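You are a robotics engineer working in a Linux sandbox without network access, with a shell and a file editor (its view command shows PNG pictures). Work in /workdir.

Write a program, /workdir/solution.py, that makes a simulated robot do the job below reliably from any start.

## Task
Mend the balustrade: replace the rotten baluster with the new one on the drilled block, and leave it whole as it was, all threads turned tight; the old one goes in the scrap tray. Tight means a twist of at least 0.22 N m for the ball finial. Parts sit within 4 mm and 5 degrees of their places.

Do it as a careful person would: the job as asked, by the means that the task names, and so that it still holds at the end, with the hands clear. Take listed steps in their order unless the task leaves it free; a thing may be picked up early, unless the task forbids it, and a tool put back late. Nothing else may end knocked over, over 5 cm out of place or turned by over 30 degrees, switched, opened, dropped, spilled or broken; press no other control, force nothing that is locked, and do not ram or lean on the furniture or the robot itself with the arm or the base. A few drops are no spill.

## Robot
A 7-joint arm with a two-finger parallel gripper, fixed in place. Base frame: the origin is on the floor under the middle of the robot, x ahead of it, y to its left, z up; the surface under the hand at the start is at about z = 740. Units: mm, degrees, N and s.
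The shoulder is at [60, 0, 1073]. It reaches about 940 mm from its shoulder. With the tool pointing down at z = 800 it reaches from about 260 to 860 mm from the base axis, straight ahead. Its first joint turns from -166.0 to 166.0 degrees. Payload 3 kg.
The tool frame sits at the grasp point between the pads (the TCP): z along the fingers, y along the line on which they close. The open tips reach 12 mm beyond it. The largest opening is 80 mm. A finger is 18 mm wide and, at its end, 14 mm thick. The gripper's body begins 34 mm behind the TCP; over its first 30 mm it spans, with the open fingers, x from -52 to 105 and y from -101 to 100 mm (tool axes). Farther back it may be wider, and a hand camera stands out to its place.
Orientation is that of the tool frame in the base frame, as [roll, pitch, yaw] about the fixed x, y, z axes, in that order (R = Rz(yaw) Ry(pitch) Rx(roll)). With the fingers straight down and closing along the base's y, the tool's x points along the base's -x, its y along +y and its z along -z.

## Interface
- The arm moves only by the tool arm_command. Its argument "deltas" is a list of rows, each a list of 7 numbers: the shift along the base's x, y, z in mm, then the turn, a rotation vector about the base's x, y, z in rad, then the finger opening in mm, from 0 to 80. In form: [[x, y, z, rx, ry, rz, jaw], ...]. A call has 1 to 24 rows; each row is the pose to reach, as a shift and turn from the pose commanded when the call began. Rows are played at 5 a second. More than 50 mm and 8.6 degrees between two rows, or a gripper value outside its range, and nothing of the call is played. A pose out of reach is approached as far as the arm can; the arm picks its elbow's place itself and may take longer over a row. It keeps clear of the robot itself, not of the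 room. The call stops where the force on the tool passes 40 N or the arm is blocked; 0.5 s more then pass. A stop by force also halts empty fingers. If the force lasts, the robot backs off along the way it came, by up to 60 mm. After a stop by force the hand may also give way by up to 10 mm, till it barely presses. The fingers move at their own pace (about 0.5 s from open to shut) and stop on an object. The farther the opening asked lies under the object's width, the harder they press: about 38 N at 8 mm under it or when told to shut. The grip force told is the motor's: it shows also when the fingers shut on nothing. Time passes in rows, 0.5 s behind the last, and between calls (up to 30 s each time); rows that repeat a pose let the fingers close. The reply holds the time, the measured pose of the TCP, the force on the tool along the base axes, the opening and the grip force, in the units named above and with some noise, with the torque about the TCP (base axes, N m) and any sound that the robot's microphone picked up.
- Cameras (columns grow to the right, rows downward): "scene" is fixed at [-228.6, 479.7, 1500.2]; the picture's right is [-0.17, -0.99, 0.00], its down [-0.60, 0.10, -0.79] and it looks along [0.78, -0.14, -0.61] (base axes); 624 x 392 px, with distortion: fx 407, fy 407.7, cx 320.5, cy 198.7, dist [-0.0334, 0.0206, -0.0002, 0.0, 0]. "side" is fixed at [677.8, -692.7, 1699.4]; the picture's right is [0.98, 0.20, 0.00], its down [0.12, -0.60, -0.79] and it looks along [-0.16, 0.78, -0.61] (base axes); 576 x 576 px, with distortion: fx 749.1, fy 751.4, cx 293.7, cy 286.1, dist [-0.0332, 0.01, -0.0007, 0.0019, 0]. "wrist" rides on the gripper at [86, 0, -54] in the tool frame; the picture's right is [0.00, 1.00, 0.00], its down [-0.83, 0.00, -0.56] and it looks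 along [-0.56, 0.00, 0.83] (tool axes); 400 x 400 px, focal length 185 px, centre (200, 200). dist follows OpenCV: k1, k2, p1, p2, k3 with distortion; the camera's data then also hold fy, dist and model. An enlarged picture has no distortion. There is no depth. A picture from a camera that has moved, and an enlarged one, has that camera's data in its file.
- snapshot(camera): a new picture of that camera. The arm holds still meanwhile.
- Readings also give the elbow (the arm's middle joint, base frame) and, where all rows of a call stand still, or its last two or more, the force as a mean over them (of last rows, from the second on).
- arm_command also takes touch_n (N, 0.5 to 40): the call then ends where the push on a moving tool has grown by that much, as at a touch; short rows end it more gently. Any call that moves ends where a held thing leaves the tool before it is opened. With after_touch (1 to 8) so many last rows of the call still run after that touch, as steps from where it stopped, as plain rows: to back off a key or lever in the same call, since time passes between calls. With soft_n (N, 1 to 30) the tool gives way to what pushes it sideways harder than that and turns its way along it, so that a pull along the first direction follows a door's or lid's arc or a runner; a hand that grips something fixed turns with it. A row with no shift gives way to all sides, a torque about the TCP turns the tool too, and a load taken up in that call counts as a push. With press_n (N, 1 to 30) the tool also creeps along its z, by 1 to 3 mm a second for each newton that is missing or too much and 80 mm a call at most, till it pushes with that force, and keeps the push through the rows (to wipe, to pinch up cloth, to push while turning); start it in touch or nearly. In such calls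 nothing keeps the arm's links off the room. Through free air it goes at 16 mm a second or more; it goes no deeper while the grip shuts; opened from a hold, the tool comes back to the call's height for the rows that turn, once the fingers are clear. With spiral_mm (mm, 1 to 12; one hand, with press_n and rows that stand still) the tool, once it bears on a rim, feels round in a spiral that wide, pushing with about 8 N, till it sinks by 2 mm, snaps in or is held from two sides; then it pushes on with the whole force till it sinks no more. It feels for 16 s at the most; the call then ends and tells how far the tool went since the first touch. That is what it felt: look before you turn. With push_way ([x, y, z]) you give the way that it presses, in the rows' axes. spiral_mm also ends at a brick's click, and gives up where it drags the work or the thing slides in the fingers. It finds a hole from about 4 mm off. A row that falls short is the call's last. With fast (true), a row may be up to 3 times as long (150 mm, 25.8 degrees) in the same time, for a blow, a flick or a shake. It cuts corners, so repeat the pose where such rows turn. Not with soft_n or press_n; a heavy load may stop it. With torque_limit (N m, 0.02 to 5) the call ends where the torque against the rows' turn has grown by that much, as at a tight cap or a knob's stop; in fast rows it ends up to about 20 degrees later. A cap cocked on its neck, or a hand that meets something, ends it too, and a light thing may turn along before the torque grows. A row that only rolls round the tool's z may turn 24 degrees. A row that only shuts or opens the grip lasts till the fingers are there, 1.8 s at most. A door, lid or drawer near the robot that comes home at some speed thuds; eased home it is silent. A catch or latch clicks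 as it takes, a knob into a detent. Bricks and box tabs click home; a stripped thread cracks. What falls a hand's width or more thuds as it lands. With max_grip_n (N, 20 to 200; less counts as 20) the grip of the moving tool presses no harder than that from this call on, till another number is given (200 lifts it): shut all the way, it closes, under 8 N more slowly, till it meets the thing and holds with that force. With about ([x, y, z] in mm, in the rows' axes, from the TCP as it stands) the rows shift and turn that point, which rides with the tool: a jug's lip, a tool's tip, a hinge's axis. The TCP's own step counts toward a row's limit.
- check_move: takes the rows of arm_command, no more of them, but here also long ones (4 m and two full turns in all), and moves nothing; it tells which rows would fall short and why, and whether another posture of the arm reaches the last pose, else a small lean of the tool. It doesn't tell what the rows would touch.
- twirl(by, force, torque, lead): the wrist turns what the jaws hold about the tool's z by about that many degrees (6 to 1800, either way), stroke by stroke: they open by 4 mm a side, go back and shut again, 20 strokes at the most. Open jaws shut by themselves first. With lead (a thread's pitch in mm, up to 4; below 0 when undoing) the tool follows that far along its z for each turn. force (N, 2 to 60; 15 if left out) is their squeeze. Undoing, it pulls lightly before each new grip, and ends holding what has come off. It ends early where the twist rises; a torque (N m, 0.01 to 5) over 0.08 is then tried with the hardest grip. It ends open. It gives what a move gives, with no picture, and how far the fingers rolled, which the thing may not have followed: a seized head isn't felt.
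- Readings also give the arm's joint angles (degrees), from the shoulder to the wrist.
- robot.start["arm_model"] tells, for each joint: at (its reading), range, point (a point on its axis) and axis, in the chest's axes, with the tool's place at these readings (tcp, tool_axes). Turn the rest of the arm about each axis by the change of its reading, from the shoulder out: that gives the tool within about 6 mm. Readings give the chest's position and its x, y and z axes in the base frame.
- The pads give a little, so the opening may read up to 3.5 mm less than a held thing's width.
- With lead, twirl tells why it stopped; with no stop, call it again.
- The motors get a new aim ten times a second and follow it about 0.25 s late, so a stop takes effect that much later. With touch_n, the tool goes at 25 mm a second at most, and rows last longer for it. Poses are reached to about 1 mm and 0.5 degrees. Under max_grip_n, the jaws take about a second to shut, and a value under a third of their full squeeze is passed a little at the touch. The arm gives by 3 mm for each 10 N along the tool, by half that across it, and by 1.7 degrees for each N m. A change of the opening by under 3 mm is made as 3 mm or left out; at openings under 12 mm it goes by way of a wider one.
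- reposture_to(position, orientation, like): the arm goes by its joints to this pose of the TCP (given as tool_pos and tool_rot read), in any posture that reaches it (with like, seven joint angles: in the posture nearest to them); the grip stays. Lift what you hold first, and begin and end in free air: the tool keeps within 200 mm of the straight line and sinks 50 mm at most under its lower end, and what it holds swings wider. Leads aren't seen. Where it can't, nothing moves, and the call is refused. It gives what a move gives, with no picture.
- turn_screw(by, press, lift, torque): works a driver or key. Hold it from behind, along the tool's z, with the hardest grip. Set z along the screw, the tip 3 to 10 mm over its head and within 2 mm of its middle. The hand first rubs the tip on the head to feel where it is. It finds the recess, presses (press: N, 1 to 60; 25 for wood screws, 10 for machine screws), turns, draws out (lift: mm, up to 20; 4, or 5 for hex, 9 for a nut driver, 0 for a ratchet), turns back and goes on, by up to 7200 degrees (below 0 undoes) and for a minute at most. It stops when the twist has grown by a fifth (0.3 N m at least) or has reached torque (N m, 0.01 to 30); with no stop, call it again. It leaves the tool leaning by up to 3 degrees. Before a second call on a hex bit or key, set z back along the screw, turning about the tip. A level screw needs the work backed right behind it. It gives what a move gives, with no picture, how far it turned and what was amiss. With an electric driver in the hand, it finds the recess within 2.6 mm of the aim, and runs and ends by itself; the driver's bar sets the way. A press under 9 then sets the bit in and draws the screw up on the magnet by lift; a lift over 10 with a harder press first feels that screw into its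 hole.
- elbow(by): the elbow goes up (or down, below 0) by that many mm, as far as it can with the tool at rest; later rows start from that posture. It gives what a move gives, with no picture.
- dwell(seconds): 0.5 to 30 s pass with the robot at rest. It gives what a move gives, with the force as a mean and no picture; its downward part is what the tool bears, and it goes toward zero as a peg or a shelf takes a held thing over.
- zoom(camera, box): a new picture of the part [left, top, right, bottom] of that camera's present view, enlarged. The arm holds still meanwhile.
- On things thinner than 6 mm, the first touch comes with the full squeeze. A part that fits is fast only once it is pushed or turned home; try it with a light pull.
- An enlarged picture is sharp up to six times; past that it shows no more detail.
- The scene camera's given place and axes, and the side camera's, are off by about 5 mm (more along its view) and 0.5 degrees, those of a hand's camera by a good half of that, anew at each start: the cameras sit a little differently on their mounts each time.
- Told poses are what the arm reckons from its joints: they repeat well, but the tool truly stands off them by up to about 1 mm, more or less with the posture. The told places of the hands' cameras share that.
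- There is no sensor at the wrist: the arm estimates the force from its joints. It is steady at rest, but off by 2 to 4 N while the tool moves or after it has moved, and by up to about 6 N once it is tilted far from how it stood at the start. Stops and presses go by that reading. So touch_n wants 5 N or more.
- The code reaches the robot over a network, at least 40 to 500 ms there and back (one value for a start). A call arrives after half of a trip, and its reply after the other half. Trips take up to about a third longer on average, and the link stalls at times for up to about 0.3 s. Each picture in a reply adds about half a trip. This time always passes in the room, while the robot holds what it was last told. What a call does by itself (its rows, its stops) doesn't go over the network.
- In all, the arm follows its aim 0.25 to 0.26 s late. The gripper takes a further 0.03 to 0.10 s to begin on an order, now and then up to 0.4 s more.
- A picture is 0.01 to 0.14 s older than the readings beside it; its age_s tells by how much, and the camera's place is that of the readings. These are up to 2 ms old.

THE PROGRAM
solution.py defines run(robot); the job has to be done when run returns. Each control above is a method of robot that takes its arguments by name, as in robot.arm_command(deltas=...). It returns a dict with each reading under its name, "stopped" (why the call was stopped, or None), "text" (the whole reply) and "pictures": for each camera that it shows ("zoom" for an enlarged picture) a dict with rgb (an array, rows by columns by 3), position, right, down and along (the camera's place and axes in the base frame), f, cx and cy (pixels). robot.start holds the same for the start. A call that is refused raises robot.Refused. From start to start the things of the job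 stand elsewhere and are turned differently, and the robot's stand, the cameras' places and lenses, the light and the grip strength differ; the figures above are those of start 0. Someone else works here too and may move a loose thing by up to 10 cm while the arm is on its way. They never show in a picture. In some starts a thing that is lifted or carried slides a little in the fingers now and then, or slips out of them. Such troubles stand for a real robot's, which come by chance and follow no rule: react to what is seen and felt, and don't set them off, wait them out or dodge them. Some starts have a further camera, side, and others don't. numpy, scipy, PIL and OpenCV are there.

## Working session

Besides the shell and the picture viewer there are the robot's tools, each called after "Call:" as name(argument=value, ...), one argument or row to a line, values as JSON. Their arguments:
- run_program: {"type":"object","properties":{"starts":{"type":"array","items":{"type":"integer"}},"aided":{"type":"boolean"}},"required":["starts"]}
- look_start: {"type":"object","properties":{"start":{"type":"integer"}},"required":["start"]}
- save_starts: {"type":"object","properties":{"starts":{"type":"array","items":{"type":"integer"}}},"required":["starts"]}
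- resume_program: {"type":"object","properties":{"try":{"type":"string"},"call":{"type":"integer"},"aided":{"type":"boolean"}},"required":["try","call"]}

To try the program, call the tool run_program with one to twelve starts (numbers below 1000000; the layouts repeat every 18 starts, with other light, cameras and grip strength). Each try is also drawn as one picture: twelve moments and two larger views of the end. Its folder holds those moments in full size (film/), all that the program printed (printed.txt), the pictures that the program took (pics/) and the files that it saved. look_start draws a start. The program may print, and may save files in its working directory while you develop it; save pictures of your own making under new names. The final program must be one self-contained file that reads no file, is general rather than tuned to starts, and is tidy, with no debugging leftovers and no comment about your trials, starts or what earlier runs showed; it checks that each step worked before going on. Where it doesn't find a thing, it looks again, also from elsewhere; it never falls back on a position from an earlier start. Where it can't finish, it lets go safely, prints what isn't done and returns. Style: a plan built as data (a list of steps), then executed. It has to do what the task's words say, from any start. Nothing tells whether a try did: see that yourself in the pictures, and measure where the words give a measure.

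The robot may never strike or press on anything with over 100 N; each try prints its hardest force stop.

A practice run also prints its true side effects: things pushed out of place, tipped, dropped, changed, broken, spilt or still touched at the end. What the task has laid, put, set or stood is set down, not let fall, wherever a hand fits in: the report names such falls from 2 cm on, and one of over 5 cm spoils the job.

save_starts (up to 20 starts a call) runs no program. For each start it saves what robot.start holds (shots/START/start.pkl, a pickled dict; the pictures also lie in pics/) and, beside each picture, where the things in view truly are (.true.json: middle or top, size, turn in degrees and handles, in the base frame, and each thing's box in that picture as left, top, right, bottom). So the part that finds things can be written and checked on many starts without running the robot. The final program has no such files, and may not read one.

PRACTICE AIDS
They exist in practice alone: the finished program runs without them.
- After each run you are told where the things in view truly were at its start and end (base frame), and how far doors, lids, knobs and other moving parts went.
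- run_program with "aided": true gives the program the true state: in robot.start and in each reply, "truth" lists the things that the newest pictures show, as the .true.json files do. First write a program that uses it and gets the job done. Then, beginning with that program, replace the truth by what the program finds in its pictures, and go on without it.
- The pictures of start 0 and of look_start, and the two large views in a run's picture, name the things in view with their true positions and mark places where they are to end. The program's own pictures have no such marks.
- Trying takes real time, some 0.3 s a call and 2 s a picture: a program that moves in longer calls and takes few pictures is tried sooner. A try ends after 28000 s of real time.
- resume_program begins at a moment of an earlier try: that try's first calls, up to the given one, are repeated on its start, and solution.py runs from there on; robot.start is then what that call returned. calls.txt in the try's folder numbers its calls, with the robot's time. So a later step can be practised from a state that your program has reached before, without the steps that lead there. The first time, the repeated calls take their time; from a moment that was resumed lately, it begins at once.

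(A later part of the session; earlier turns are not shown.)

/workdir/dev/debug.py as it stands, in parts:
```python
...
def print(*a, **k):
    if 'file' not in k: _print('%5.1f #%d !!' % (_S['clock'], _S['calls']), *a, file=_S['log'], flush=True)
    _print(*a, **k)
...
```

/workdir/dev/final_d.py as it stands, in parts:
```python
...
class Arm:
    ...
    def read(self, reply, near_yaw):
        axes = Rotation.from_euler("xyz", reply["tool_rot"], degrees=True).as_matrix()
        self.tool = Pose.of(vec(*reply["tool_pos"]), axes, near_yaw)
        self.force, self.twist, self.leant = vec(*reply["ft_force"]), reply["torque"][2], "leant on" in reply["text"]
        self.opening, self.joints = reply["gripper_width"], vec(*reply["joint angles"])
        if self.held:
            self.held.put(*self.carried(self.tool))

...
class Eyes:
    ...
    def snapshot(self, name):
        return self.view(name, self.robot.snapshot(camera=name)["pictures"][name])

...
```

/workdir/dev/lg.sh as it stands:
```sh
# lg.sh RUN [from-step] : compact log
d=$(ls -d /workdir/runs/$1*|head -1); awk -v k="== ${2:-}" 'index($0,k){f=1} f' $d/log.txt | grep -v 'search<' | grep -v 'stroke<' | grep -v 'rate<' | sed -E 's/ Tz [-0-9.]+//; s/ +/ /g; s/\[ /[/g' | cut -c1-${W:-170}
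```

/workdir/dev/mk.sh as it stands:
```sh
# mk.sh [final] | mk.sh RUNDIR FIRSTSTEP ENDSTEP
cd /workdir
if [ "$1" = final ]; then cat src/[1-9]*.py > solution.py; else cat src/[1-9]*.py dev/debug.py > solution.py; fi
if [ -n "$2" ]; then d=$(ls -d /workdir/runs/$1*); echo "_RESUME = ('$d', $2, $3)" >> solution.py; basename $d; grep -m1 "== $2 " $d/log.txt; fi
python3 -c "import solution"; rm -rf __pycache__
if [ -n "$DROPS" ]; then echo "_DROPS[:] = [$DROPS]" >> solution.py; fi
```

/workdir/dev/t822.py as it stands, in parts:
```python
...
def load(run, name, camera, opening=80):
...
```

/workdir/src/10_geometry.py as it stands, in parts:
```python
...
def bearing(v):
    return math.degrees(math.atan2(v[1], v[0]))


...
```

Call:
run_program(
  starts=[822,826],
)

```text
start 822: the program ran to its end; ended at 982 s after 522 calls; force stops 0; side effects: none; picture: runs/115_start822/film.png
truly, at the start (base frame, mm): balustrade sill middle [516.0, 411.0, 846.0], turned -75.0 degrees; baluster middle [495.0, 490.0, 841.0], turned -75.0 degrees; baluster middle [721.0, 227.0, 829.0], turned -67.0 degrees; baluster middle [523.0, 385.0, 841.0], turned -75.0 degrees; baluster middle [537.0, 333.0, 841.0], turned -75.0 degrees; drilled rail middle [516.0, 411.0, 913.0], turned -75.0 degrees; handrail middle [516.0, 411.0, 931.0], turned -75.0 degrees; ball finial middle [481.0, 542.0, 965.0], turned -75.0 degrees; ball finial middle [551.0, 281.0, 965.0], turned -75.0 degrees; rotten baluster middle [509.0, 437.0, 841.0], turned -75.0 degrees; scrap tray top [289.0, 571.0, 744.0], turned -45.0 degrees
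truly, at the end (base frame, mm): balustrade sill middle [515.0, 412.0, 846.0], turned -75.0 degrees; baluster middle [494.0, 490.0, 841.0], turned -75.0 degrees; baluster middle [508.0, 437.0, 841.0], turned -7.0 degrees; baluster middle [522.0, 386.0, 841.0], turned -75.0 degrees; baluster middle [536.0, 333.0, 841.0], turned -75.0 degrees; drilled rail middle [516.0, 412.0, 913.0], turned -75.0 degrees; handrail middle [515.0, 412.0, 931.0], turned -75.0 degrees; ball finial middle [480.0, 542.0, 965.0], turned -3.0 degrees; ball finial middle [550.0, 281.0, 965.0], turned -92.0 degrees; rotten baluster middle [284.0, 568.0, 757.0], turned 135.0 degrees; scrap tray top [289.0, 571.0, 744.0], turned -45.0 degrees
The second finial is tight; it held 0.68 N m.
The first finial is tight; it held 0.72 N m.
The balustrade is mended.

start 826: the program ran to its end; ended at 926 s after 498 calls; force stops 0; side effects: none; picture: runs/115_start826/film.png
truly, at the start (base frame, mm): balustrade sill middle [587.0, 380.0, 846.0], turned -105.0 degrees; baluster middle [608.0, 458.0, 841.0], turned -105.0 degrees; baluster middle [751.0, 48.0, 829.0], turned -62.0 degrees; baluster middle [580.0, 353.0, 841.0], turned -105.0 degrees; baluster middle [566.0, 301.0, 841.0], turned -105.0 degrees; drilled rail middle [587.0, 380.0, 913.0], turned -105.0 degrees; handrail middle [587.0, 380.0, 931.0], turned -105.0 degrees; ball finial middle [622.0, 510.0, 965.0], turned -105.0 degrees; ball finial middle [552.0, 249.0, 965.0], turned -105.0 degrees; rotten baluster middle [594.0, 406.0, 841.0], turned -105.0 degrees; scrap tray top [395.0, 536.0, 744.0], turned -45.0 degrees; scrap tray middle [395.0, 536.0, 755.0], turned -45.0 degrees
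truly, at the end (base frame, mm): balustrade sill middle [587.0, 380.0, 846.0], turned -105.0 degrees; baluster middle [608.0, 459.0, 841.0], turned -111.0 degrees; baluster middle [594.0, 406.0, 841.0], turned -26.0 degrees; baluster middle [580.0, 354.0, 841.0], turned -106.0 degrees; baluster middle [566.0, 302.0, 841.0], turned -108.0 degrees; drilled rail middle [587.0, 380.0, 913.0], turned -105.0 degrees; handrail middle [588.0, 380.0, 931.0], turned -105.0 degrees; ball finial middle [622.0, 511.0, 965.0], turned -147.0 degrees; ball finial middle [552.0, 250.0, 965.0], turned -14.0 degrees; rotten baluster middle [389.0, 534.0, 757.0], turned 136.0 degrees; scrap tray top [396.0, 537.0, 744.0], turned -45.0 degrees
The second finial is tight; it held 0.55 N m.
The first finial is tight; it held 0.55 N m.
The balustrade is mended.
```

```bash
cd /workdir && md5sum solution.py && grep -n "rake\|!!\|FORCE" runs/115_start826/log.txt | cut -c1-160 | head; W=150 sh dev/lg.sh 115_start826 10 | head -24; grep -m3 "set_camera_right" runs/115_start822/log.txt | cut -c1-160; grep -c set_camera_right runs/115_start822/log.txt; ls runs | tail -5
```

```text
0b702ea751692f0c857ca9c170b2941e  solution.py
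471:726.8 #375 !! The second finial is tight; it held 0.55 N m.
592:895.6 #474 !! The first finial is tight; it held 0.55 N m.
630:925.5 #498 !! The balustrade is mended.
516.6 #256 == 10 put the handrail back
516.6 #257 choose reach_for 5 [132.7 -0. 0. ]
521.4 #258 hop<travel<reach_for 19 [313.9 392.1 906.3] F [-1.4 -0.2 -2.2] w 63.5 J 52 2 5 143 0 34 -75 sw 0
521.4 #258 gap [-0.1 -0.6 0.7] st 381
521.4 #259 fit61 confirm<locate v51 handrail 1 0.80 [280. 429.1 751.5] yaw 132.7 tilt 0.0 d [-0.1 -0.3 -0.1] 
523.4 #260 hop<reach_for<take 6 [280.3 428.8 797.4] F [-0.5 -0.4 -1.8] w 63.5 J 56 20 5 139 -5 19 -65 sw -2
523.4 #260 gap [0.3 -0.3 -0.1] st 400
526.2 #261 reach_for<take<put_rail_back 9 {'touch_n': 8} [280.5 428.8 755.7] F [-2.3 -1. -0.8] w 63.5 J 58 27 3 138 -5 14 -65 sw -2
526.2 #262 fit62 confirm<reach_for v52 handrail 1 0.80 [280. 429.1 751.9] yaw 132.7 tilt 0.0 d [0. 0. 0.4] 
527.1 #263 move<reach_for<take 1 [280.5 428.6 755.7] F [-2.4 -1. -0.9] w 63.5 J 58 27 3 138 -5 14 -65 sw -2
529.3 #264 take<put_rail_back<f 7 {'max_grip_n': 200} [280.4 428.5 755.7] F [-2.7 -0.9 -1.2] w 50.0 J 58 27 3 138 -5 14 -65 sw -2
530.9 #265 pull<lift<_l 5 {'touch_n': 9} [280.1 428.4 769.8] F [0.2 -1. -2.8] w 50.0 J 58 25 3 138 -5 16 -65 sw -2
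536.2 #266 hop<travel<sight_guides 22 [547.3 389.3 1061.8] F [-1.5 -0.4 -1.6] w 50.0 J 37 13 1 102 0 64 -125 sw 0
536.2 #266 gap [0.2 -0.8 0.3] held st 570
536.2 #267 fit63 confirm<locate v53 sill 6 0.84 [585.7 380.2 741. ] yaw 74.7 tilt 0.1 d [0.1 -0.2 0.3] 
536.2 #268 fit64 sight_guides<seat v54 guides 1 0.76 [585.9 380.3 741. ] yaw 74.6 tilt 0.1 d [0.2 0.1 -0. ] 
539.5 #269 hop<hover<_h 12 [586.2 378.4 973.8] F [-2.7 -0.8 -2.1] w 50.0 J 44 22 -9 102 4 55 -42 sw 4
539.5 #269 gap [0.3 -1. -0. ] held st 570
539.5 #270 fit65 check_hold<hover v55 handrail 1 0.80 [586.7 379. 970. ] yaw 74.9 tilt 0.1 d [0.3 -0.1 0. ] 
541.0 #271 move<hover<_h 1 [586. 378.6 974.3] F [-2.6 -0.5 -2.6] w 50.0 J 44 22 -9 102 4 55 -41 sw 4
541.8 #272 move<hover<_h 1 [585.7 379.9 973.6] F [-2.6 -1.1 -3.7] w 50.0 J 44 23 -9 102 4 55 -41 sw 4
546.4 #273 seat<put_rail_back<f 20 {'touch_n': 12} [585.3 379.6 960.8] F [-2.2 -0.8 -2.9] w 50.0 J 44 23 -9 102 4 53 -42 sw 4
546.4 #274 fit66 check_hold<enter v56 handrail 1 0.80 [585.8 380.2 957. ] yaw 74.8 tilt 0.0 d [-0. 0. -0.1] 
549.2 #275 seat<put_rail_back<f 7 {'touch_n': 8} [585.3 379.8 935.8] F [-2.2 0. -0.4] w 50.0 J 43 25 -8 103 5 50 -42 sw 4
 19.4 #8 fit0 set_camera_right<size_up v6 sill 9 0.81 [516.2 411.1 739.4] yaw 104.9 tilt 0.0 d [ 0.3  7.8 -0.6] 
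 19.4 #8 fit1 set_camera_right<size_up v6 sill 9 0.52 [514.7 407.2 739.3] yaw 104.8 tilt 0.2 d [-1.1  3.9 -0.7] 
 19.4 #8 fit2 set_camera_right<size_up v6 sill 9 0.81 [516.2 411.1 739.8] yaw 104.9 tilt 0.0 d [ 0.4  7.8 -0.2] 
9
113_start832
113_start834
114_start822
115_start822
115_start826
```

```bash
cd /workdir && sed -n 250,284p runs/113_start826*/calls.txt | cut -c1-60 | paste - - - ; grep "set_down" runs/115_start826/log.txt | grep "release" | cut -c1-110 | head
```

```text
250 496.0 s arm_command	251 496.0 s snapshot	252 496.2 s snapshot
253 499.3 s arm_command	254 499.3 s snapshot	255 500.9 s arm_command
256 501.6 s arm_command	257 506.2 s arm_command	258 506.3 s snapshot
259 509.8 s arm_command	260 511.0 s arm_command	261 512.4 s arm_command
262 512.6 s check_move	263 517.2 s arm_command	264 517.2 s zoom
265 519.1 s arm_command	266 521.0 s arm_command	267 522.0 s arm_command
268 523.0 s arm_command	269 525.3 s check_move	270 528.3 s arm_command
271 531.2 s arm_command	272 534.9 s arm_command	273 536.2 s arm_command
274 540.6 s arm_command	275 540.7 s snapshot	276 543.9 s arm_command
277 543.9 s snapshot	278 557.9 s arm_command	279 558.0 s zoom
280 561.2 s arm_command	281 561.3 s zoom	282 564.5 s arm_command
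283 564.6 s zoom	284 582.6 s check_move	
182.0 #79    let_go<release<set_down 1  [259.3 570.4 769.9] F [-0.2 -0.3 -1.5] Tz 0.11 w 52.1   J 77 38 -6 113
183.4 #80    move<release<set_down 4  [260.  570.  814.2] F [-1.5  0.4 -0.9] Tz -0.13 w 52.1   J 77 32 -6 114 
325.4 #145    let_go<release<set_down 1  [440.7 409.9 768.8] F [-2.1 -0.1  0. ] Tz 0.03 w 52.1   J 44 33 2 122
326.8 #146    move<release<set_down 4  [441.  409.4 813.8] F [-1.3 -1.2 -2.9] Tz -0.05 w 52.1   J 43 26 3 124 
355.9 #161    let_go<release<set_down 1  [280.  428.6 755.8] F [-0.8  0.1 -1. ] Tz -0.09 w 64.0   J 54 27 6 13
357.2 #162    move<release<set_down 4  [279.5 428.3 798. ] F [-2.1  0.2 -0.5] Tz -0.1 w 64.0   J 52 20 9 139 -
387.5 #178    let_go<release<set_down 1  [758.9 209.  753.5] F [-0.9 -2.  -0.9] Tz -0.05 w 51.6   J 21 57 -6 7
388.9 #179    move<release<set_down 4  [758.2 209.  797.9] F [-1.3 -1.6 -1.1] Tz -0.02 w 51.6   J 21 52 -6 79 
```

```bash
cd /workdir && sh dev/mk.sh 115_start826 10 11 && echo "_LOST = 'handrail'" >> solution.py
```

```text
115_start826
516.6 #256 == 10 put the handrail back
```

Call:
resume_program(
  try="113_start826",
  call=264,
  aided=true,
)

```text
start 826: the program ran to its end; ended at 845 s after 110 calls; force stops 1, the hardest at 40 N; side effects: scrap tray was pushed out of place; picture: runs/116_start826/film.png
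truly, at the start (base frame, mm): balustrade sill middle [587.0, 380.0, 846.0], turned -105.0 degrees; baluster middle [608.0, 458.0, 841.0], turned -105.0 degrees; baluster middle [751.0, 48.0, 829.0], turned -62.0 degrees; baluster middle [580.0, 353.0, 841.0], turned -105.0 degrees; baluster middle [566.0, 301.0, 841.0], turned -105.0 degrees; drilled rail middle [587.0, 380.0, 913.0], turned -105.0 degrees; handrail middle [587.0, 380.0, 931.0], turned -105.0 degrees; ball finial middle [622.0, 510.0, 965.0], turned -105.0 degrees; ball finial middle [552.0, 249.0, 965.0], turned -105.0 degrees; rotten baluster middle [594.0, 406.0, 841.0], turned -105.0 degrees; scrap tray top [395.0, 536.0, 744.0], turned -45.0 degrees; scrap tray middle [395.0, 536.0, 755.0], turned -45.0 degrees
truly, at the end (base frame, mm): balustrade sill middle [586.0, 380.0, 846.0], turned -105.0 degrees; baluster middle [607.0, 458.0, 841.0], turned -105.0 degrees; baluster middle [593.0, 406.0, 841.0], turned -21.0 degrees; baluster middle [579.0, 354.0, 841.0], turned -105.0 degrees; baluster middle [564.0, 302.0, 841.0], turned -105.0 degrees; drilled rail middle [585.0, 380.0, 913.0], turned -105.0 degrees; handrail middle [586.0, 380.0, 931.0], turned -105.0 degrees; ball finial middle [474.0, 447.0, 763.0], turned -26.0 degrees; ball finial middle [266.0, 608.0, 763.0], turned -75.0 degrees; rotten baluster middle [431.0, 578.0, 757.0], turned 141.0 degrees; scrap tray top [444.0, 592.0, 744.0], turned -40.0 degrees; scrap tray middle [444.0, 592.0, 755.0], turned -40.0 degrees; leaflet middle [661.0, 703.0, 873.0], turned -44.0 degrees; drilled block middle [751.0, 48.0, 752.0], turned -62.0 degrees
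put the handrail back: the fingers did not get hold of the handrail
The balustrade is mended.
```

```bash
cd /workdir && cat runs/116_start826/log.txt | grep -v 'search<\|rate<' | sed -E 's/ Tz [-0-9.]+//; s/ +/ /g; s/\[ /[/g; s/ J [-0-9 ]+ sw.*//' | cut -c1-175 | head -100; ls runs/116_start826/pics | grep png | head -40 | tr '\n' ' '
```

```text
518.6 #258 move<run<<module> 3 [313.9 392.6 950.2] F [-1.1 -0.8 0. ] w 79.4
522.0 #259 hop<travel<look_from_above 14 [183.1 388.6 1160.2] F [-1.2 0.5 -0.4] w 79.4
522.0 #259 gap [-0.2 0. 0.2] st 452
525.3 #261 hop<travel<look_from_above 12 [321.2 332.9 1160.2] F [-2.4 0.1 -1.3] w 79.4
525.3 #261 gap [0.3 0.3 0.2] st 459
525.3 #262 fit0 confirm<find_anew v2 sill 6 0.81 [585.6 380.4 739.5] yaw 74.7 tilt 0.1 d [0. 0. -1.2] true [586.0, 380.0, 846.0] -105.0 0
540.0 #263 hop<travel<look_from_above 20 [201.3 440.8 1070. ] F [-1.9 0.3 -0.2] w 79.4
540.0 #263 gap [-0.2 -0.2 0. ] st 432
543.3 #265 hop<travel<look_from_above 13 [285. 351.2 1069.8] F [-1.4 -1.7 -1.5] w 79.4
543.3 #265 gap [0.2 0. -0.2] st 412
546.6 #267 hop<travel<look_from_above 13 [358.2 449.4 1069.4] F [-2.4 -1.8 -1.4] w 79.4
546.6 #267 gap [-0.6 0.6 -0.6] st 472
546.6 #268 == 10 put the handrail back
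546.6 #269 choose reach_for 3 [132.5 0. 0.2]
568.4 #270 hop<travel<reach_for 9 [314.1 393.3 904.7] F [-1.1 0.2 -2.1] w 63.5
568.4 #270 gap [-0.5 -0.4 -0.2] st 383
568.4 #271 fit108 confirm<locate v6 handrail 1 0.91 [280.9 430.5 751.2] yaw 132.6 tilt 0.2 d [0.2 -0. 0.3] true [281.0, 430.0, 751.0] -47.0 0
570.3 #272 hop<reach_for<take 6 [280.7 430.4 797. ] F [-1.2 -0.4 0.1] w 63.5
570.3 #272 gap [-0.3 -0.1 -0.2] st 402
572.2 #273 reach_for<take<put_rail_back 9 {'touch_n': 8} [281.4 430.5 774.2] F [0.3 -2.7 0.2] w 63.5 stopped in row 5: the force on the tool changed by as much as was asked; t
573.2 #274 reach_for<take<put_rail_back 6 {'touch_n': 8} [281.4 431.1 774. ] F [-0.6 -1.2 -0.7] w 63.5 stopped in row 2: the force on the tool changed by as much as was asked;
574.2 #275 move<reach_for<take 2 [280.3 429.9 797. ] F [-1.8 -0.7 -1.3] w 63.5
574.2 #276 choose rake_out -7 [42.6 0. 0. ]
583.5 #277 hop<travel<rake_out 12 [248.8 400.9 803.8] F [0.2 -1.3 -1.7] w 0.0
583.5 #277 gap [-0.4 -0.5 0.3] st 361
586.4 #278 rake_out<reach_for<take 9 {'touch_n': 6} [248.6 401.2 758.9] F [-0.6 -0.2 -0.8] w 0.0
590.1 #279 rake_out<reach_for<take 12 {'touch_n': 16} [296.1 444.3 758.7] F [-3.9 -1. -0.2] w 0.0
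591.3 #280 move<rake_out<reach_for 3 [296.6 444.6 803.2] F [-1. 0.5 -0.3] w 0.0
595.7 #281 hop<travel<look_from_above 19 [182.7 389.6 1160.6] F [-1.2 0. -0.8] w 79.9
595.7 #281 gap [-1.5 -0.1 0.6] st 453
598.8 #283 hop<travel<look_from_above 12 [321.6 332.9 1159.4] F [-1.5 -1.3 -0.6] w 79.9
598.8 #283 gap [-0.1 -0.8 -0.6] st 460
598.8 #284 fit109 confirm<find_anew v8 sill 6 0.84 [586. 380.4 739.3] yaw 74.7 tilt 0.1 d [0.4 0. -0.2] true [586.0, 380.0, 846.0] -105.0 0
612.7 #285 hop<travel<look_from_above 16 [275.9 452.2 1069.7] F [-0.5 0.2 0.1] w 79.9
612.7 #285 gap [-0.9 -0.2 -0.3] st 467
616.0 #287 hop<travel<look_from_above 13 [347.4 351.9 1069.6] F [-1.7 -0.8 -1.6] w 79.9
616.0 #287 gap [-1.3 -0.7 -0.4] st 445
619.3 #289 hop<travel<look_from_above 13 [434.5 439.6 1069.9] F [-0.9 -0.7 -1. ] w 79.9
619.3 #289 gap [-0.1 -1.1 -0.1] st 508
619.3 #291 choose reach_for -39 [131.4 0.1 0. ]
641.0 #292 hop<travel<reach_for 9 [386.3 393.7 904.2] F [-1.2 -0.2 -1.6] w 63.7
641.0 #292 gap [-0.6 -0.9 -0.4] st 426
641.0 #293 fit222 confirm<locate v12 handrail 1 0.88 [354. 431.8 750.8] yaw 131.6 tilt 0.1 d [0.2 -0.3 0.1] true [354.0, 432.0, 751.0] -48.0 0
643.0 #294 hop<reach_for<take 6 [354.1 431.1 796.7] F [-0.5 -1.2 -2. ] w 63.7
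643.0 #294 gap [0.1 -0.7 -0.1] st 439
644.5 #295 reach_for<take<put_rail_back 9 {'touch_n': 8} [353.6 431.8 782.6] F [-0.8 -0.8 0. ] w 63.7 stopped in row 4: the force on the tool changed by as much as was asked; 
645.5 #296 reach_for<take<put_rail_back 7 {'touch_n': 8} [353.8 431.9 782.4] F [-1.9 -1.3 -0.4] w 63.7 stopped in row 2: the force on the tool changed by as much as was asked;
646.5 #297 move<reach_for<take 2 [353.6 431.2 796.2] F [-2.4 -0.6 -1.4] w 63.7
646.5 #298 choose rake_out -14 [221.6 0. 0. ]
655.7 #299 hop<travel<rake_out 12 [355.7 364.3 803.7] F [-1.6 -0.7 -1.5] w 0.0
655.7 #299 gap [-0.4 -0.3 0.4] st 386
658.6 #300 rake_out<reach_for<take 9 {'touch_n': 6} [356.1 364.5 758.4] F [-1.9 -0.9 -2.3] w 0.0
662.3 #301 rake_out<reach_for<take 12 {'touch_n': 16} [404.5 406.8 758.7] F [-0.7 -1.9 -2.1] w 0.0
663.6 #302 move<rake_out<reach_for 3 [404.5 407.1 803.6] F [-2.3 -0.5 -0.5] w 0.0
669.1 #303 hop<travel<look_from_above 24 [263.4 402.4 1132. ] F [-2.2 -0.8 -0.8] w 79.9
670.0 #304 hop<travel<look_from_above 2 [253. 402.9 1159.8] F [0. -0.4 -2.5] w 79.9
670.0 #304 gap [0.1 -0.4 -0.2] st 483
673.1 #306 hop<travel<look_from_above 12 [382.1 330.5 1159.6] F [-2.1 -1.6 -2.6] w 79.9
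673.1 #306 gap [-0.4 -0.3 -0.4] st 490
673.1 #307 fit223 confirm<find_anew v14 sill 6 0.72 [585.9 380.6 739.4] yaw 74.7 tilt 0.1 d [-0.1 0.2 0. ] true [586.0, 380.0, 846.0] -105.0 0
688.5 #308 hop<travel<look_from_above 20 [314.1 487.5 1069.7] F [-1.2 -1.9 -1.3] w 79.9
688.5 #308 gap [0. -0.6 -0.3] st 511
691.9 #310 hop<travel<look_from_above 13 [383.7 386.6 1069.7] F [-3.3 -1.7 -1.5] w 79.9
691.9 #310 gap [-0.1 -0.5 -0.3] st 489
695.2 #312 hop<travel<look_from_above 13 [471.1 473.4 1069.8] F [-1.4 -0.6 0.4] w 79.9
695.2 #312 gap [-0.1 0.1 -0.2] st 554
695.2 #314 choose reach_for -48 [139.3 -0. -0.1]
718.2 #315 hop<travel<reach_for 9 [428.6 432.4 904. ] F [-1.7 -1.7 -1.3] w 64.0
718.2 #315 gap [0.2 -0.9 -0.6] st 482
718.2 #316 fit336 confirm<locate v18 handrail 1 0.93 [390.2 465.8 750.6] yaw 139.4 tilt 0.1 d [-0.3 -0.2 0.1] true [391.0, 465.0, 751.0] -41.0 0
720.2 #317 hop<reach_for<take 6 [389.7 465.3 796. ] F [-0.7 -1.5 -1.4] w 64.0
720.2 #317 gap [-0.4 -0.4 -0.6] st 487
723.0 #318 reach_for<take<put_rail_back 9 {'touch_n': 8} [390.1 465.2 756.1] F [-2.1 -1.9 3. ] w 63.7
723.0 #319 fit337 confirm<reach_for v19 handrail 1 0.80 [390.5 466.1 751.7] yaw 139.4 tilt 0.1 d [0.3 0.3 1. ] true [391.0, 465.0, 751.0] -41.0 0
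723.9 #320 move<reach_for<take 1 [390.2 465.3 756.1] F [-1.9 -1.8 2.2] w 64.0
731.2 #321 FORCE stopped in row 6: the force on the tool passed its limit at 40 N (the readings are from after the stop); the commanded pose is now the measured one
731.2 #321 take<put_rail_back<f 7 {'max_grip_n': 200} [389.7 465.6 756.2] F [1.3 -0.7 -1.1] w 54.8 stopped in row 6: the force on the tool passed its limit at 40 N (the readin
732.2 #322 let_go<release<shut_on 1 [389.7 465.5 756.1] F [0. -1.4 -2.8] w 64.5
733.6 #323 move<release<shut_on 4 [390.4 464.9 801.3] F [-0.9 -0.1 -1.1] w 64.5
733.6 #324 fit338 confirm<locate v20 tray 2 0.39 [392.8 533.9 739.8] yaw 139.2 tilt 0.0 d [0.8 -2.9 0.3] true [444.0, 592.0, 755.0] -40.0 0
738.4 #326 hop<travel<look_from_above 18 [339.6 451.1 1139.4] F [-1.8 -0.7 -2.3] w 64.5
738.4 #326 gap [0.3 -0.5 -0.6] st 551
741.9 #328 hop<travel<look_from_above 12 [477.1 484.4 1139.9] F [-0.8 0.5 -1.2] w 64.5
741.9 #328 gap [-0.1 0.3 -0.1] st 610
741.9 #329 !! put the handrail back: the fingers did not get hold of the handrail
741.9 #329 == 10 put the handrail back
741.9 #330 choose rake_out 4 [229.4 0. 0. ]
752.8 #331 hop<travel<rake_out 18 [400.6 478.4 803. ] F [-1. -1.1 -1. ] w 0.0
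752.8 #331 gap [-0.3 0.1 -0.4] st 503
755.0 #332 rake_out<reach_for<take 9 {'touch_n': 6} [401.4 478. 774.4] F [-2. -0.3 -0.5] w 0.0 stopped in row 5: the force on the tool changed by as much as was asked; the com
755.9 #333 rake_out<reach_for<take 5 {'touch_n': 6} [401.4 478.1 774.3] F [-1.9 -1.6 1. ] w 0.0 stopped in row 2: the force on the tool changed by as much as was asked; the co
759.6 #334 rake_out<reach_for<take 12 {'touch_n': 16} [359.3 430.1 774.2] F [2.1 0.5 4.6] w 0.0
761.1 #335 move<rake_out<reach_for 3 [358.4 428.8 816.2] F [-0.8 -0.8 -1.6] w 0.0
766.5 #336 hop<travel<look_from_above 24 [296.2 438.4 1121.9] F [-1.8 -1.9 -2. ] w 79.7
767.7 #337 hop<travel<look_from_above 3 [288.5 439.3 1159.8] F [-1.7 -0.9 -1.1] w 79.7
767.7 #337 gap [-0.4 -0.2 -0.2] st 522
770.8 #339 hop<travel<look_from_above 12 [417. 364.4 1160.1] F [-1.7 -1.6 -1. ] w 79.7
770.8 #339 gap [-0.1 -0.1 0.1] st 529
770.8 #340 fit339 confirm<find_anew v25 sill 6 0.74 [585.8 380.6 739.5] yaw 74.7 tilt 0.1 d [-0.2 0. 0.2] true [586.0, 380.0, 846.0] -105.0 0
786.1 #341 hop<travel<look_from_above 19 [277.3 445. 1069.9] F [-1.3 1.3 -1.3] w 79.7
307_zoom.png 308_scene.png 311_wrist.png 313_wrist.png 315_zoom.png 317_zoom.png 320_zoom.png 323_zoom.png 335_wrist.png 337_wrist.png 340_zoom.png 342_zoom.png 344_zoom.png 347_zoom.png 360_wrist.png 362_wrist.png 365_zoom.png 367_zoom.png 369_zoom.png 372_zoom.png 375_wrist.png 381_zoom.png 382_wrist.png 384_wrist.png 386_wrist.png 395_wrist.png 398_wrist.png 400_zoom.png 402_zoom.png 404_zoom.png 408_zoom.png 411_wrist.png 416_wrist.png 417_wrist.png 419_wrist.png 422_wrist.png 
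```

View /workdir/runs/116_start826/film.png

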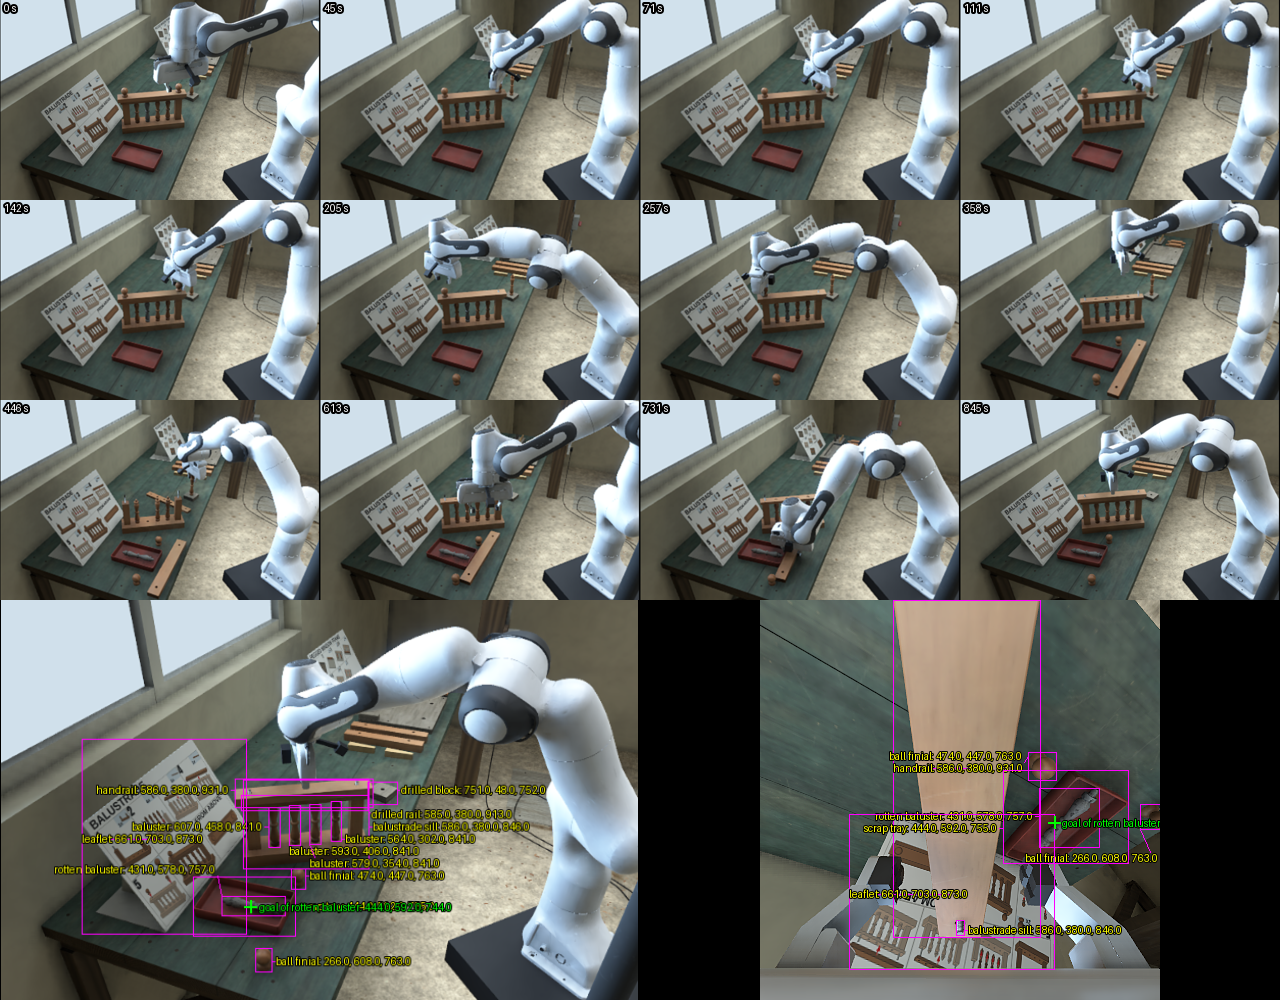

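```bash
cd /workdir && grep -n "#27[2-5] \|#29[4-6] \|#31[78] " runs/116_start826/log.txt | sed -E 's/ +/ /g' | cut -c1-330; echo; grep "#26[01] " runs/115_start826/log.txt | sed -E 's/ +/ /g' | cut -c1-250; echo; ls runs/116_start826; ls runs/113_start826; sed -n 100,150p runs/116_start826/log.txt | grep -v 'search<\|rate<' | sed -E 's/ Tz [-0-9.]+//; s/ +/ /g; s/\[ /[/g; s/ J [-0-9 ]+ sw.*//' | cut -c1-150 | head -30; cat dev/mont.py | head -20
```

```text
125:570.3 #272 hop<reach_for<take 6 [280.7 430.4 797. ] F [-1.2 -0.4 0.1] Tz 0.07 w 63.5 J 55 21 6 139 -6 19 -65 sw -3
126:570.3 #272 gap [-0.3 -0.1 -0.2] st 402
127:572.2 #273 reach_for<take<put_rail_back 9 {'touch_n': 8} [281.4 430.5 774.2] F [ 0.3 -2.7 0.2] Tz 0.01 w 63.5 stopped in row 5: the force on the tool changed by as much as was asked; the commanded pos J 55 24 5 138 -7 16 -64 sw -3
128:573.2 #274 reach_for<take<put_rail_back 6 {'touch_n': 8} [281.4 431.1 774. ] F [-0.6 -1.2 -0.7] Tz 0.0 w 63.5 stopped in row 2: the force on the tool changed by as much as was asked; the commanded pos J 56 24 5 138 -8 16 -63 sw -3
129:574.2 #275 move<reach_for<take 2 [280.3 429.9 797. ] F [-1.8 -0.7 -1.3] Tz -0.1 w 63.5 J 54 21 7 139 -6 20 -65 sw -3
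263:643.0 #294 hop<reach_for<take 6 [354.1 431.1 796.7] F [-0.5 -1.2 -2. ] Tz -0.02 w 63.7 J 80 27 -22 130 23 25 -92 sw 12
264:643.0 #294 gap [ 0.1 -0.7 -0.1] st 439
265:644.5 #295 reach_for<take<put_rail_back 9 {'touch_n': 8} [353.6 431.8 782.6] F [-0.8 -0.8 0. ] Tz -0.01 w 63.7 stopped in row 4: the force on the tool changed by as much as was asked; the commanded pos J 79 29 -20 130 24 24 -93 sw 12
266:645.5 #296 reach_for<take<put_rail_back 7 {'touch_n': 8} [353.8 431.9 782.4] F [-1.9 -1.3 -0.4] Tz -0.07 w 63.7 stopped in row 2: the force on the tool changed by as much as was asked; the commanded pos J 78 29 -20 130 24 23 -93 sw 12
402:720.2 #317 hop<reach_for<take 6 [389.7 465.3 796. ] F [-0.7 -1.5 -1.4] Tz -0.11 w 64.0 J 63 30 -8 121 9 28 -91 sw 5
403:720.2 #317 gap [-0.4 -0.4 -0.6] st 487
404:723.0 #318 reach_for<take<put_rail_back 9 {'touch_n': 8} [390.1 465.2 756.1] F [-2.1 -1.9 3. ] Tz -0.11 w 63.7 J 62 36 -6 120 10 23 -92 sw 5

523.4 #260 hop<reach_for<take 6 [280.3 428.8 797.4] F [-0.5 -0.4 -1.8] Tz -0.08 w 63.5 J 56 20 5 139 -5 19 -65 sw -2
523.4 #260 gap [ 0.3 -0.3 -0.1] st 400
526.2 #261 reach_for<take<put_rail_back 9 {'touch_n': 8} [280.5 428.8 755.7] F [-2.3 -1. -0.8] Tz 0.02 w 63.5 J 58 27 3 138 -5 14 -65 sw -2

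calls.txt
film
film.png
fits.pkl
log.txt
pics
printed.txt
rec.pkl
solution.py
state10.pkl
calls.txt
film
film.png
pics
printed.txt
solution.py
546.6 #268 == 10 put the handrail back
546.6 #269 choose reach_for 3 [132.5 0. 0.2]
568.4 #270 hop<travel<reach_for 9 [314.1 393.3 904.7] F [-1.1 0.2 -2.1] w 63.5
568.4 #270 gap [-0.5 -0.4 -0.2] st 383
568.4 #271 fit108 confirm<locate v6 handrail 1 0.91 [280.9 430.5 751.2] yaw 132.6 tilt 0.2 d [0.2 -0. 0.3] true [281.0, 430.0, 751.0] -47.0 0
570.3 #272 hop<reach_for<take 6 [280.7 430.4 797. ] F [-1.2 -0.4 0.1] w 63.5
570.3 #272 gap [-0.3 -0.1 -0.2] st 402
572.2 #273 reach_for<take<put_rail_back 9 {'touch_n': 8} [281.4 430.5 774.2] F [0.3 -2.7 0.2] w 63.5 stopped in row 5: the force on the tool changed b
573.2 #274 reach_for<take<put_rail_back 6 {'touch_n': 8} [281.4 431.1 774. ] F [-0.6 -1.2 -0.7] w 63.5 stopped in row 2: the force on the tool changed
574.2 #275 move<reach_for<take 2 [280.3 429.9 797. ] F [-1.8 -0.7 -1.3] w 63.5
574.2 #276 choose rake_out -7 [42.6 0. 0. ]
583.5 #277 hop<travel<rake_out 12 [248.8 400.9 803.8] F [0.2 -1.3 -1.7] w 0.0
583.5 #277 gap [-0.4 -0.5 0.3] st 361
586.4 #278 rake_out<reach_for<take 9 {'touch_n': 6} [248.6 401.2 758.9] F [-0.6 -0.2 -0.8] w 0.0
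590.1 #279 rake_out<reach_for<take 12 {'touch_n': 16} [296.1 444.3 758.7] F [-3.9 -1. -0.2] w 0.0
591.3 #280 move<rake_out<reach_for 3 [296.6 444.6 803.2] F [-1. 0.5 -0.3] w 0.0
595.7 #281 hop<travel<look_from_above 19 [182.7 389.6 1160.6] F [-1.2 0. -0.8] w 79.9
595.7 #281 gap [-1.5 -0.1 0.6] st 453
598.8 #283 hop<travel<look_from_above 12 [321.6 332.9 1159.4] F [-1.5 -1.3 -0.6] w 79.9
598.8 #283 gap [-0.1 -0.8 -0.6] st 460
598.8 #284 fit109 confirm<find_anew v8 sill 6 0.84 [586. 380.4 739.3] yaw 74.7 tilt 0.1 d [0.4 0. -0.2] true [586.0, 380.0, 846.0] -105.0 0
import sys,cv2,numpy as np
# usage: mont.py out cols size files...
out=sys.argv[1]; cols=int(sys.argv[2]); sz=int(sys.argv[3]); fs=sys.argv[4:]
ims=[]
for f in fs:
    im=cv2.imread(f); k=sz/max(im.shape[:2]); im=cv2.resize(im,None,fx=k,fy=k,interpolation=cv2.INTER_AREA if k<1 else cv2.INTER_CUBIC)
    cv2.putText(im,f.split('/')[-1][:-4],(3,12),0,0.45,(0,255,255),1); ims.append(im)
h=max(i.shape[0] for i in ims); w=max(i.shape[1] for i in ims)
rows=(len(ims)+cols-1)//cols; M=np.zeros((rows*h,cols*w,3),np.uint8)
for i,im in enumerate(ims): M[i//cols*h:i//cols*h+im.shape[0],i%cols*w:i%cols*w+im.shape[1]]=im
cv2.imwrite(out,M)
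```

View /workdir/runs/116_start826/pics/323_zoom.png

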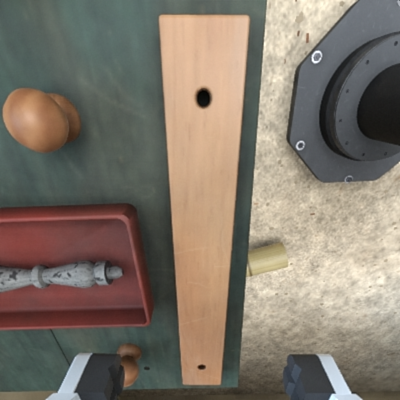

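```bash
cd /workdir && cat > dev/t826.py <<'E'
import pickle, glob, io
exec(open('/workdir/dev/t822.py').read().split("if __name__")[0])
rec = pickle.load(open('/workdir/runs/116_start826/rec.pkl', 'rb'))
for k in (2, 6, 8, 12, 18):
    print(k, [(t['name'][:10], t.get('centre') or t.get('top'), t.get('yaw'), t.get('size')) for t in rec[k]['truth'] if 'tray' in t['name'] or 'handrail' in t['name']])
fits = pickle.load(open('/workdir/runs/116_start826/fits.pkl', 'rb'))
print([(n, o, bearing(a[:, 0])) for n, o, a in fits[108]['others'] if n == 'tray'])
E
python3 dev/t826.py; grep "tray" runs/115_start826/log.txt | grep fit | cut -c1-140; grep -n "choose parking\|#15[0-9] \|#16[01] " runs/115_start826/log.txt | sed -E 's/ Tz [-0-9.]+//; s/ +/ /g; s/\[ /[/g' | cut -c1-150 | tail -16; sed -n '/^class Pan/,/^class /p' src/10_geometry.py
```

```text
2 [('handrail', [281.0, 430.0, 751.0], -47.0, [345.0, 50.0, 22.0]), ('scrap tray', [397.0, 538.0, 744.0], -45.0, [104.0, 194.0])]
6 [('handrail', [281.0, 430.0, 751.0], -47.0, [345.0, 50.0, 22.0]), ('scrap tray', [397.0, 538.0, 744.0], -45.0, [104.0, 194.0]), ('scrap tray', [397.0, 538.0, 755.0], -45.0, [120.0, 210.0, 30.0])]
8 [('handrail', [354.0, 432.0, 751.0], -48.0, [345.0, 50.0, 22.0]), ('scrap tray', [419.0, 555.0, 744.0], -48.0, [104.0, 194.0])]
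12 [('handrail', [354.0, 432.0, 751.0], -48.0, [345.0, 50.0, 22.0]), ('scrap tray', [419.0, 555.0, 744.0], -48.0, [104.0, 194.0]), ('scrap tray', [419.0, 555.0, 755.0], -48.0, [120.0, 210.0, 30.0])]
18 [('handrail', [391.0, 465.0, 751.0], -41.0, [345.0, 50.0, 22.0]), ('scrap tray', [444.0, 591.0, 744.0], -41.0, [104.0, 194.0]), ('scrap tray', [444.0, 591.0, 755.0], -41.0, [120.0, 210.0, 30.0])]
[('tray', array([392.  , 536.81, 739.45]), 134.9702884183733)]
415.0 #195 fit39 confirm<locate v32 tray 1 0.86 [393.  538.7 738.9] yaw 135.0 tilt 0.0 d [ 0.4  1.9 -1.7] 
415.0 #196 fit40 check_hold<lay_in_tray v33 rotten baluster 1 0.96 [ 330.9  437.3 1129.3] yaw 175.0 tilt 8.3 d [ 0.1  0.4 -0. ] 
421.5 #199 fit41 confirm<locate v34 tray 1 0.89 [392.  536.8 739.5] yaw 135.0 tilt 0.0 d [-1.  -1.9  0.5] 
421.5 #200 fit42 check_hold<lay_in_tray v35 rotten baluster 1 0.93 [419.4 563.4 857.5] yaw -21.2 tilt 29.9 d [-0.  -0.3  0.4] 
189:334.3 #150 gap [-0. -0.7 -0.3] st 572
190:337.1 #151 reach_for<take<take_off_rail 9 {'touch_n': 8} [586.2 379.6 935.4] F [-1.8 -0.8 0.9] w 64.0 J 39 25 -3 103 2 51 -40 sw 1
191:337.1 #152 fit29 confirm<reach_for v23 handrail 1 0.80 [586.7 379.9 931.6] yaw 74.6 tilt 0.1 d [0.3 -0.1 0.3] 
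192:338.0 #153 move<reach_for<take 1 [586.2 379.6 935.5] F [-1.9 -0.8 0.8] w 64.0 J 39 25 -3 103 2 51 -40 sw 1
193:340.2 #154 take<take_off_rail<f 7 {'max_grip_n': 200} [586.2 379.6 935.5] F [-1.8 -0.8 0.8] w 50.0 J 39 25 -3 103 2 51 -40 sw 1
194:343.1 #155 pull<lift<_l 9 {'touch_n': 9} [586.8 379.7 980.6] F [-0.7 -0.6 -3.3] w 50.0 J 39 22 -3 101 1 56 -40 sw 1
195:344.6 #156 hop<carry_aside<lift 5 [499.5 402.7 995.8] F [-1.3 -0.3 -3.9] w 50.0 J 43 12 -1 113 0 54 -32 sw 0
196:344.6 #156 gap [-0.4 -1. 0. ] held st 525
197:344.6 #156 choose parking 67 [132.9 -0.1 0.2]
198:349.9 #157 hop<travel<set_down 17 [279.8 428.7 810.4] F [-0.8 -1.5 -2.9] w 50.0 J 50 19 11 139 -9 22 -63 sw -4
199:349.9 #157 gap [-0.5 -1. -0.1] held st 399
200:349.9 #158 fit30 check_hold<set_down v24 handrail 1 0.80 [279.9 429.3 806.6] yaw 132.7 tilt 0.4 d [0.4 0.3 0. ] 
201:351.3 #159 move<set_down<take_off_rail 1 [279.9 429.1 805.6] F [0. -1.7 -2.6] w 50.0 J 50 19 11 139 -9 21 -63 sw -4
202:354.5 #160 set_down<take_off_rail<f 10 {'touch_n': 6} [280. 428.8 755.6] F [-1.4 -1.2 0.6] w 50.0 J 54 27 6 137 -11 15 -61 sw -4
203:355.9 #161 let_go<release<set_down 1 [280. 428.6 755.8] F [-0.8 0.1 -1. ] w 64.0 J 54 27 6 137 -11 15 -61 sw -4
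220:374.8 #173 choose parking 100 [36.7 0.2 0.2]
class Pan(Box):
    """A shallow open box; it hides nothing that lies in it."""

    def blocks(self, points, eye):
        return np.zeros(len(points), bool)


class Lathe:
```

```bash
cd /workdir && cat > solution.py <<'E'
def run(robot):
    print(robot.start['tool_pos'], robot.start['tool_rot'], robot.start['gripper_width'])
    r = robot.arm_command(deltas=[[0, 0, -8, 0, 0, 0, 64], [0, 0, -16, 0, 0, 0, 64]])
    for k in range(12):
        r = robot.arm_command(deltas=[[0, 0, -2, 0, 0, 0, 64]] * 3)
        print(r['tool_pos'], r['ft_force'], r['torque'], r['gripper_width'], r['stopped'], [round(a) for a in r['joint angles']])
        if r['stopped'] or max(map(abs, r['ft_force'])) > 14: break
    robot.snapshot(camera='wrist'); robot.zoom(camera='scene', box=[230, 250, 370, 390]); robot.snapshot(camera='side')
E
```

```text
(no output)
```

Call:
resume_program(
  try="113_start826",
  call=265,
)

```text
start 826: the program ran to its end; ended at 529 s after 11 calls; force stops 0; side effects: grille handrail is still touched; picture: runs/117_start826/film.png
truly, at the start (base frame, mm): balustrade sill middle [587.0, 380.0, 846.0], turned -105.0 degrees; baluster middle [608.0, 458.0, 841.0], turned -105.0 degrees; baluster middle [751.0, 48.0, 829.0], turned -62.0 degrees; baluster middle [580.0, 353.0, 841.0], turned -105.0 degrees; baluster middle [566.0, 301.0, 841.0], turned -105.0 degrees; drilled rail middle [587.0, 380.0, 913.0], turned -105.0 degrees; handrail middle [587.0, 380.0, 931.0], turned -105.0 degrees; ball finial middle [622.0, 510.0, 965.0], turned -105.0 degrees; ball finial middle [552.0, 249.0, 965.0], turned -105.0 degrees; rotten baluster middle [594.0, 406.0, 841.0],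 turned -105.0 degrees; scrap tray top [395.0, 536.0, 744.0], turned -45.0 degrees; scrap tray middle [395.0, 536.0, 755.0], turned -45.0 degrees
truly, at the end (base frame, mm): balustrade sill middle [586.0, 380.0, 846.0], turned -105.0 degrees; baluster middle [607.0, 458.0, 841.0], turned -105.0 degrees; baluster middle [593.0, 406.0, 841.0], turned -21.0 degrees; baluster middle [579.0, 354.0, 841.0], turned -105.0 degrees; baluster middle [564.0, 302.0, 841.0], turned -105.0 degrees; drilled rail middle [585.0, 380.0, 913.0], turned -105.0 degrees; handrail middle [324.0, 404.0, 751.0], turned -47.0 degrees; ball finial middle [259.0, 590.0, 763.0], turned -101.0 degrees; rotten baluster middle [390.0, 536.0, 757.0], turned 137.0 degrees; scrap tray top [397.0, 538.0, 744.0], turned -45.0 degrees; scrap tray middle [397.0, 538.0, 755.0], turned -45.0 degrees
[279.8, 430.6, 796.6] [179.8, -0.4, -47.4] 63.5
[280.3, 430.1, 778.9] [-2.0, -0.4, -0.9] [0.06, -0.15, -0.02] 63.5 None [51, 24, 10, 139, -14, 18, -59]
[280.2, 429.9, 777.0] [-1.8, 0.6, -0.9] [-0.11, -0.2, -0.05] 63.5 None [51, 25, 10, 138, -14, 18, -59]
[280.1, 430.0, 774.9] [-1.6, 0.2, -0.8] [-0.07, -0.25, 0.07] 63.5 None [51, 25, 10, 138, -14, 18, -59]
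[280.3, 429.9, 774.1] [-2.4, -1.0, 2.6] [0.12, -0.21, 0.0] 63.5 None [51, 25, 9, 138, -15, 17, -59]
[280.4, 429.9, 773.9] [-3.2, -2.6, 6.7] [0.21, -0.28, 0.02] 63.2 None [51, 25, 9, 138, -15, 17, -59]
[280.4, 430.0, 773.7] [-4.4, -4.8, 11.7] [0.28, -0.39, 0.03] 62.9 None [52, 25, 9, 139, -15, 16, -58]
[280.6, 430.3, 773.8] [-4.9, -7.2, 16.8] [0.38, -0.54, -0.05] 62.4 None [52, 25, 9, 139, -15, 16, -58]
```

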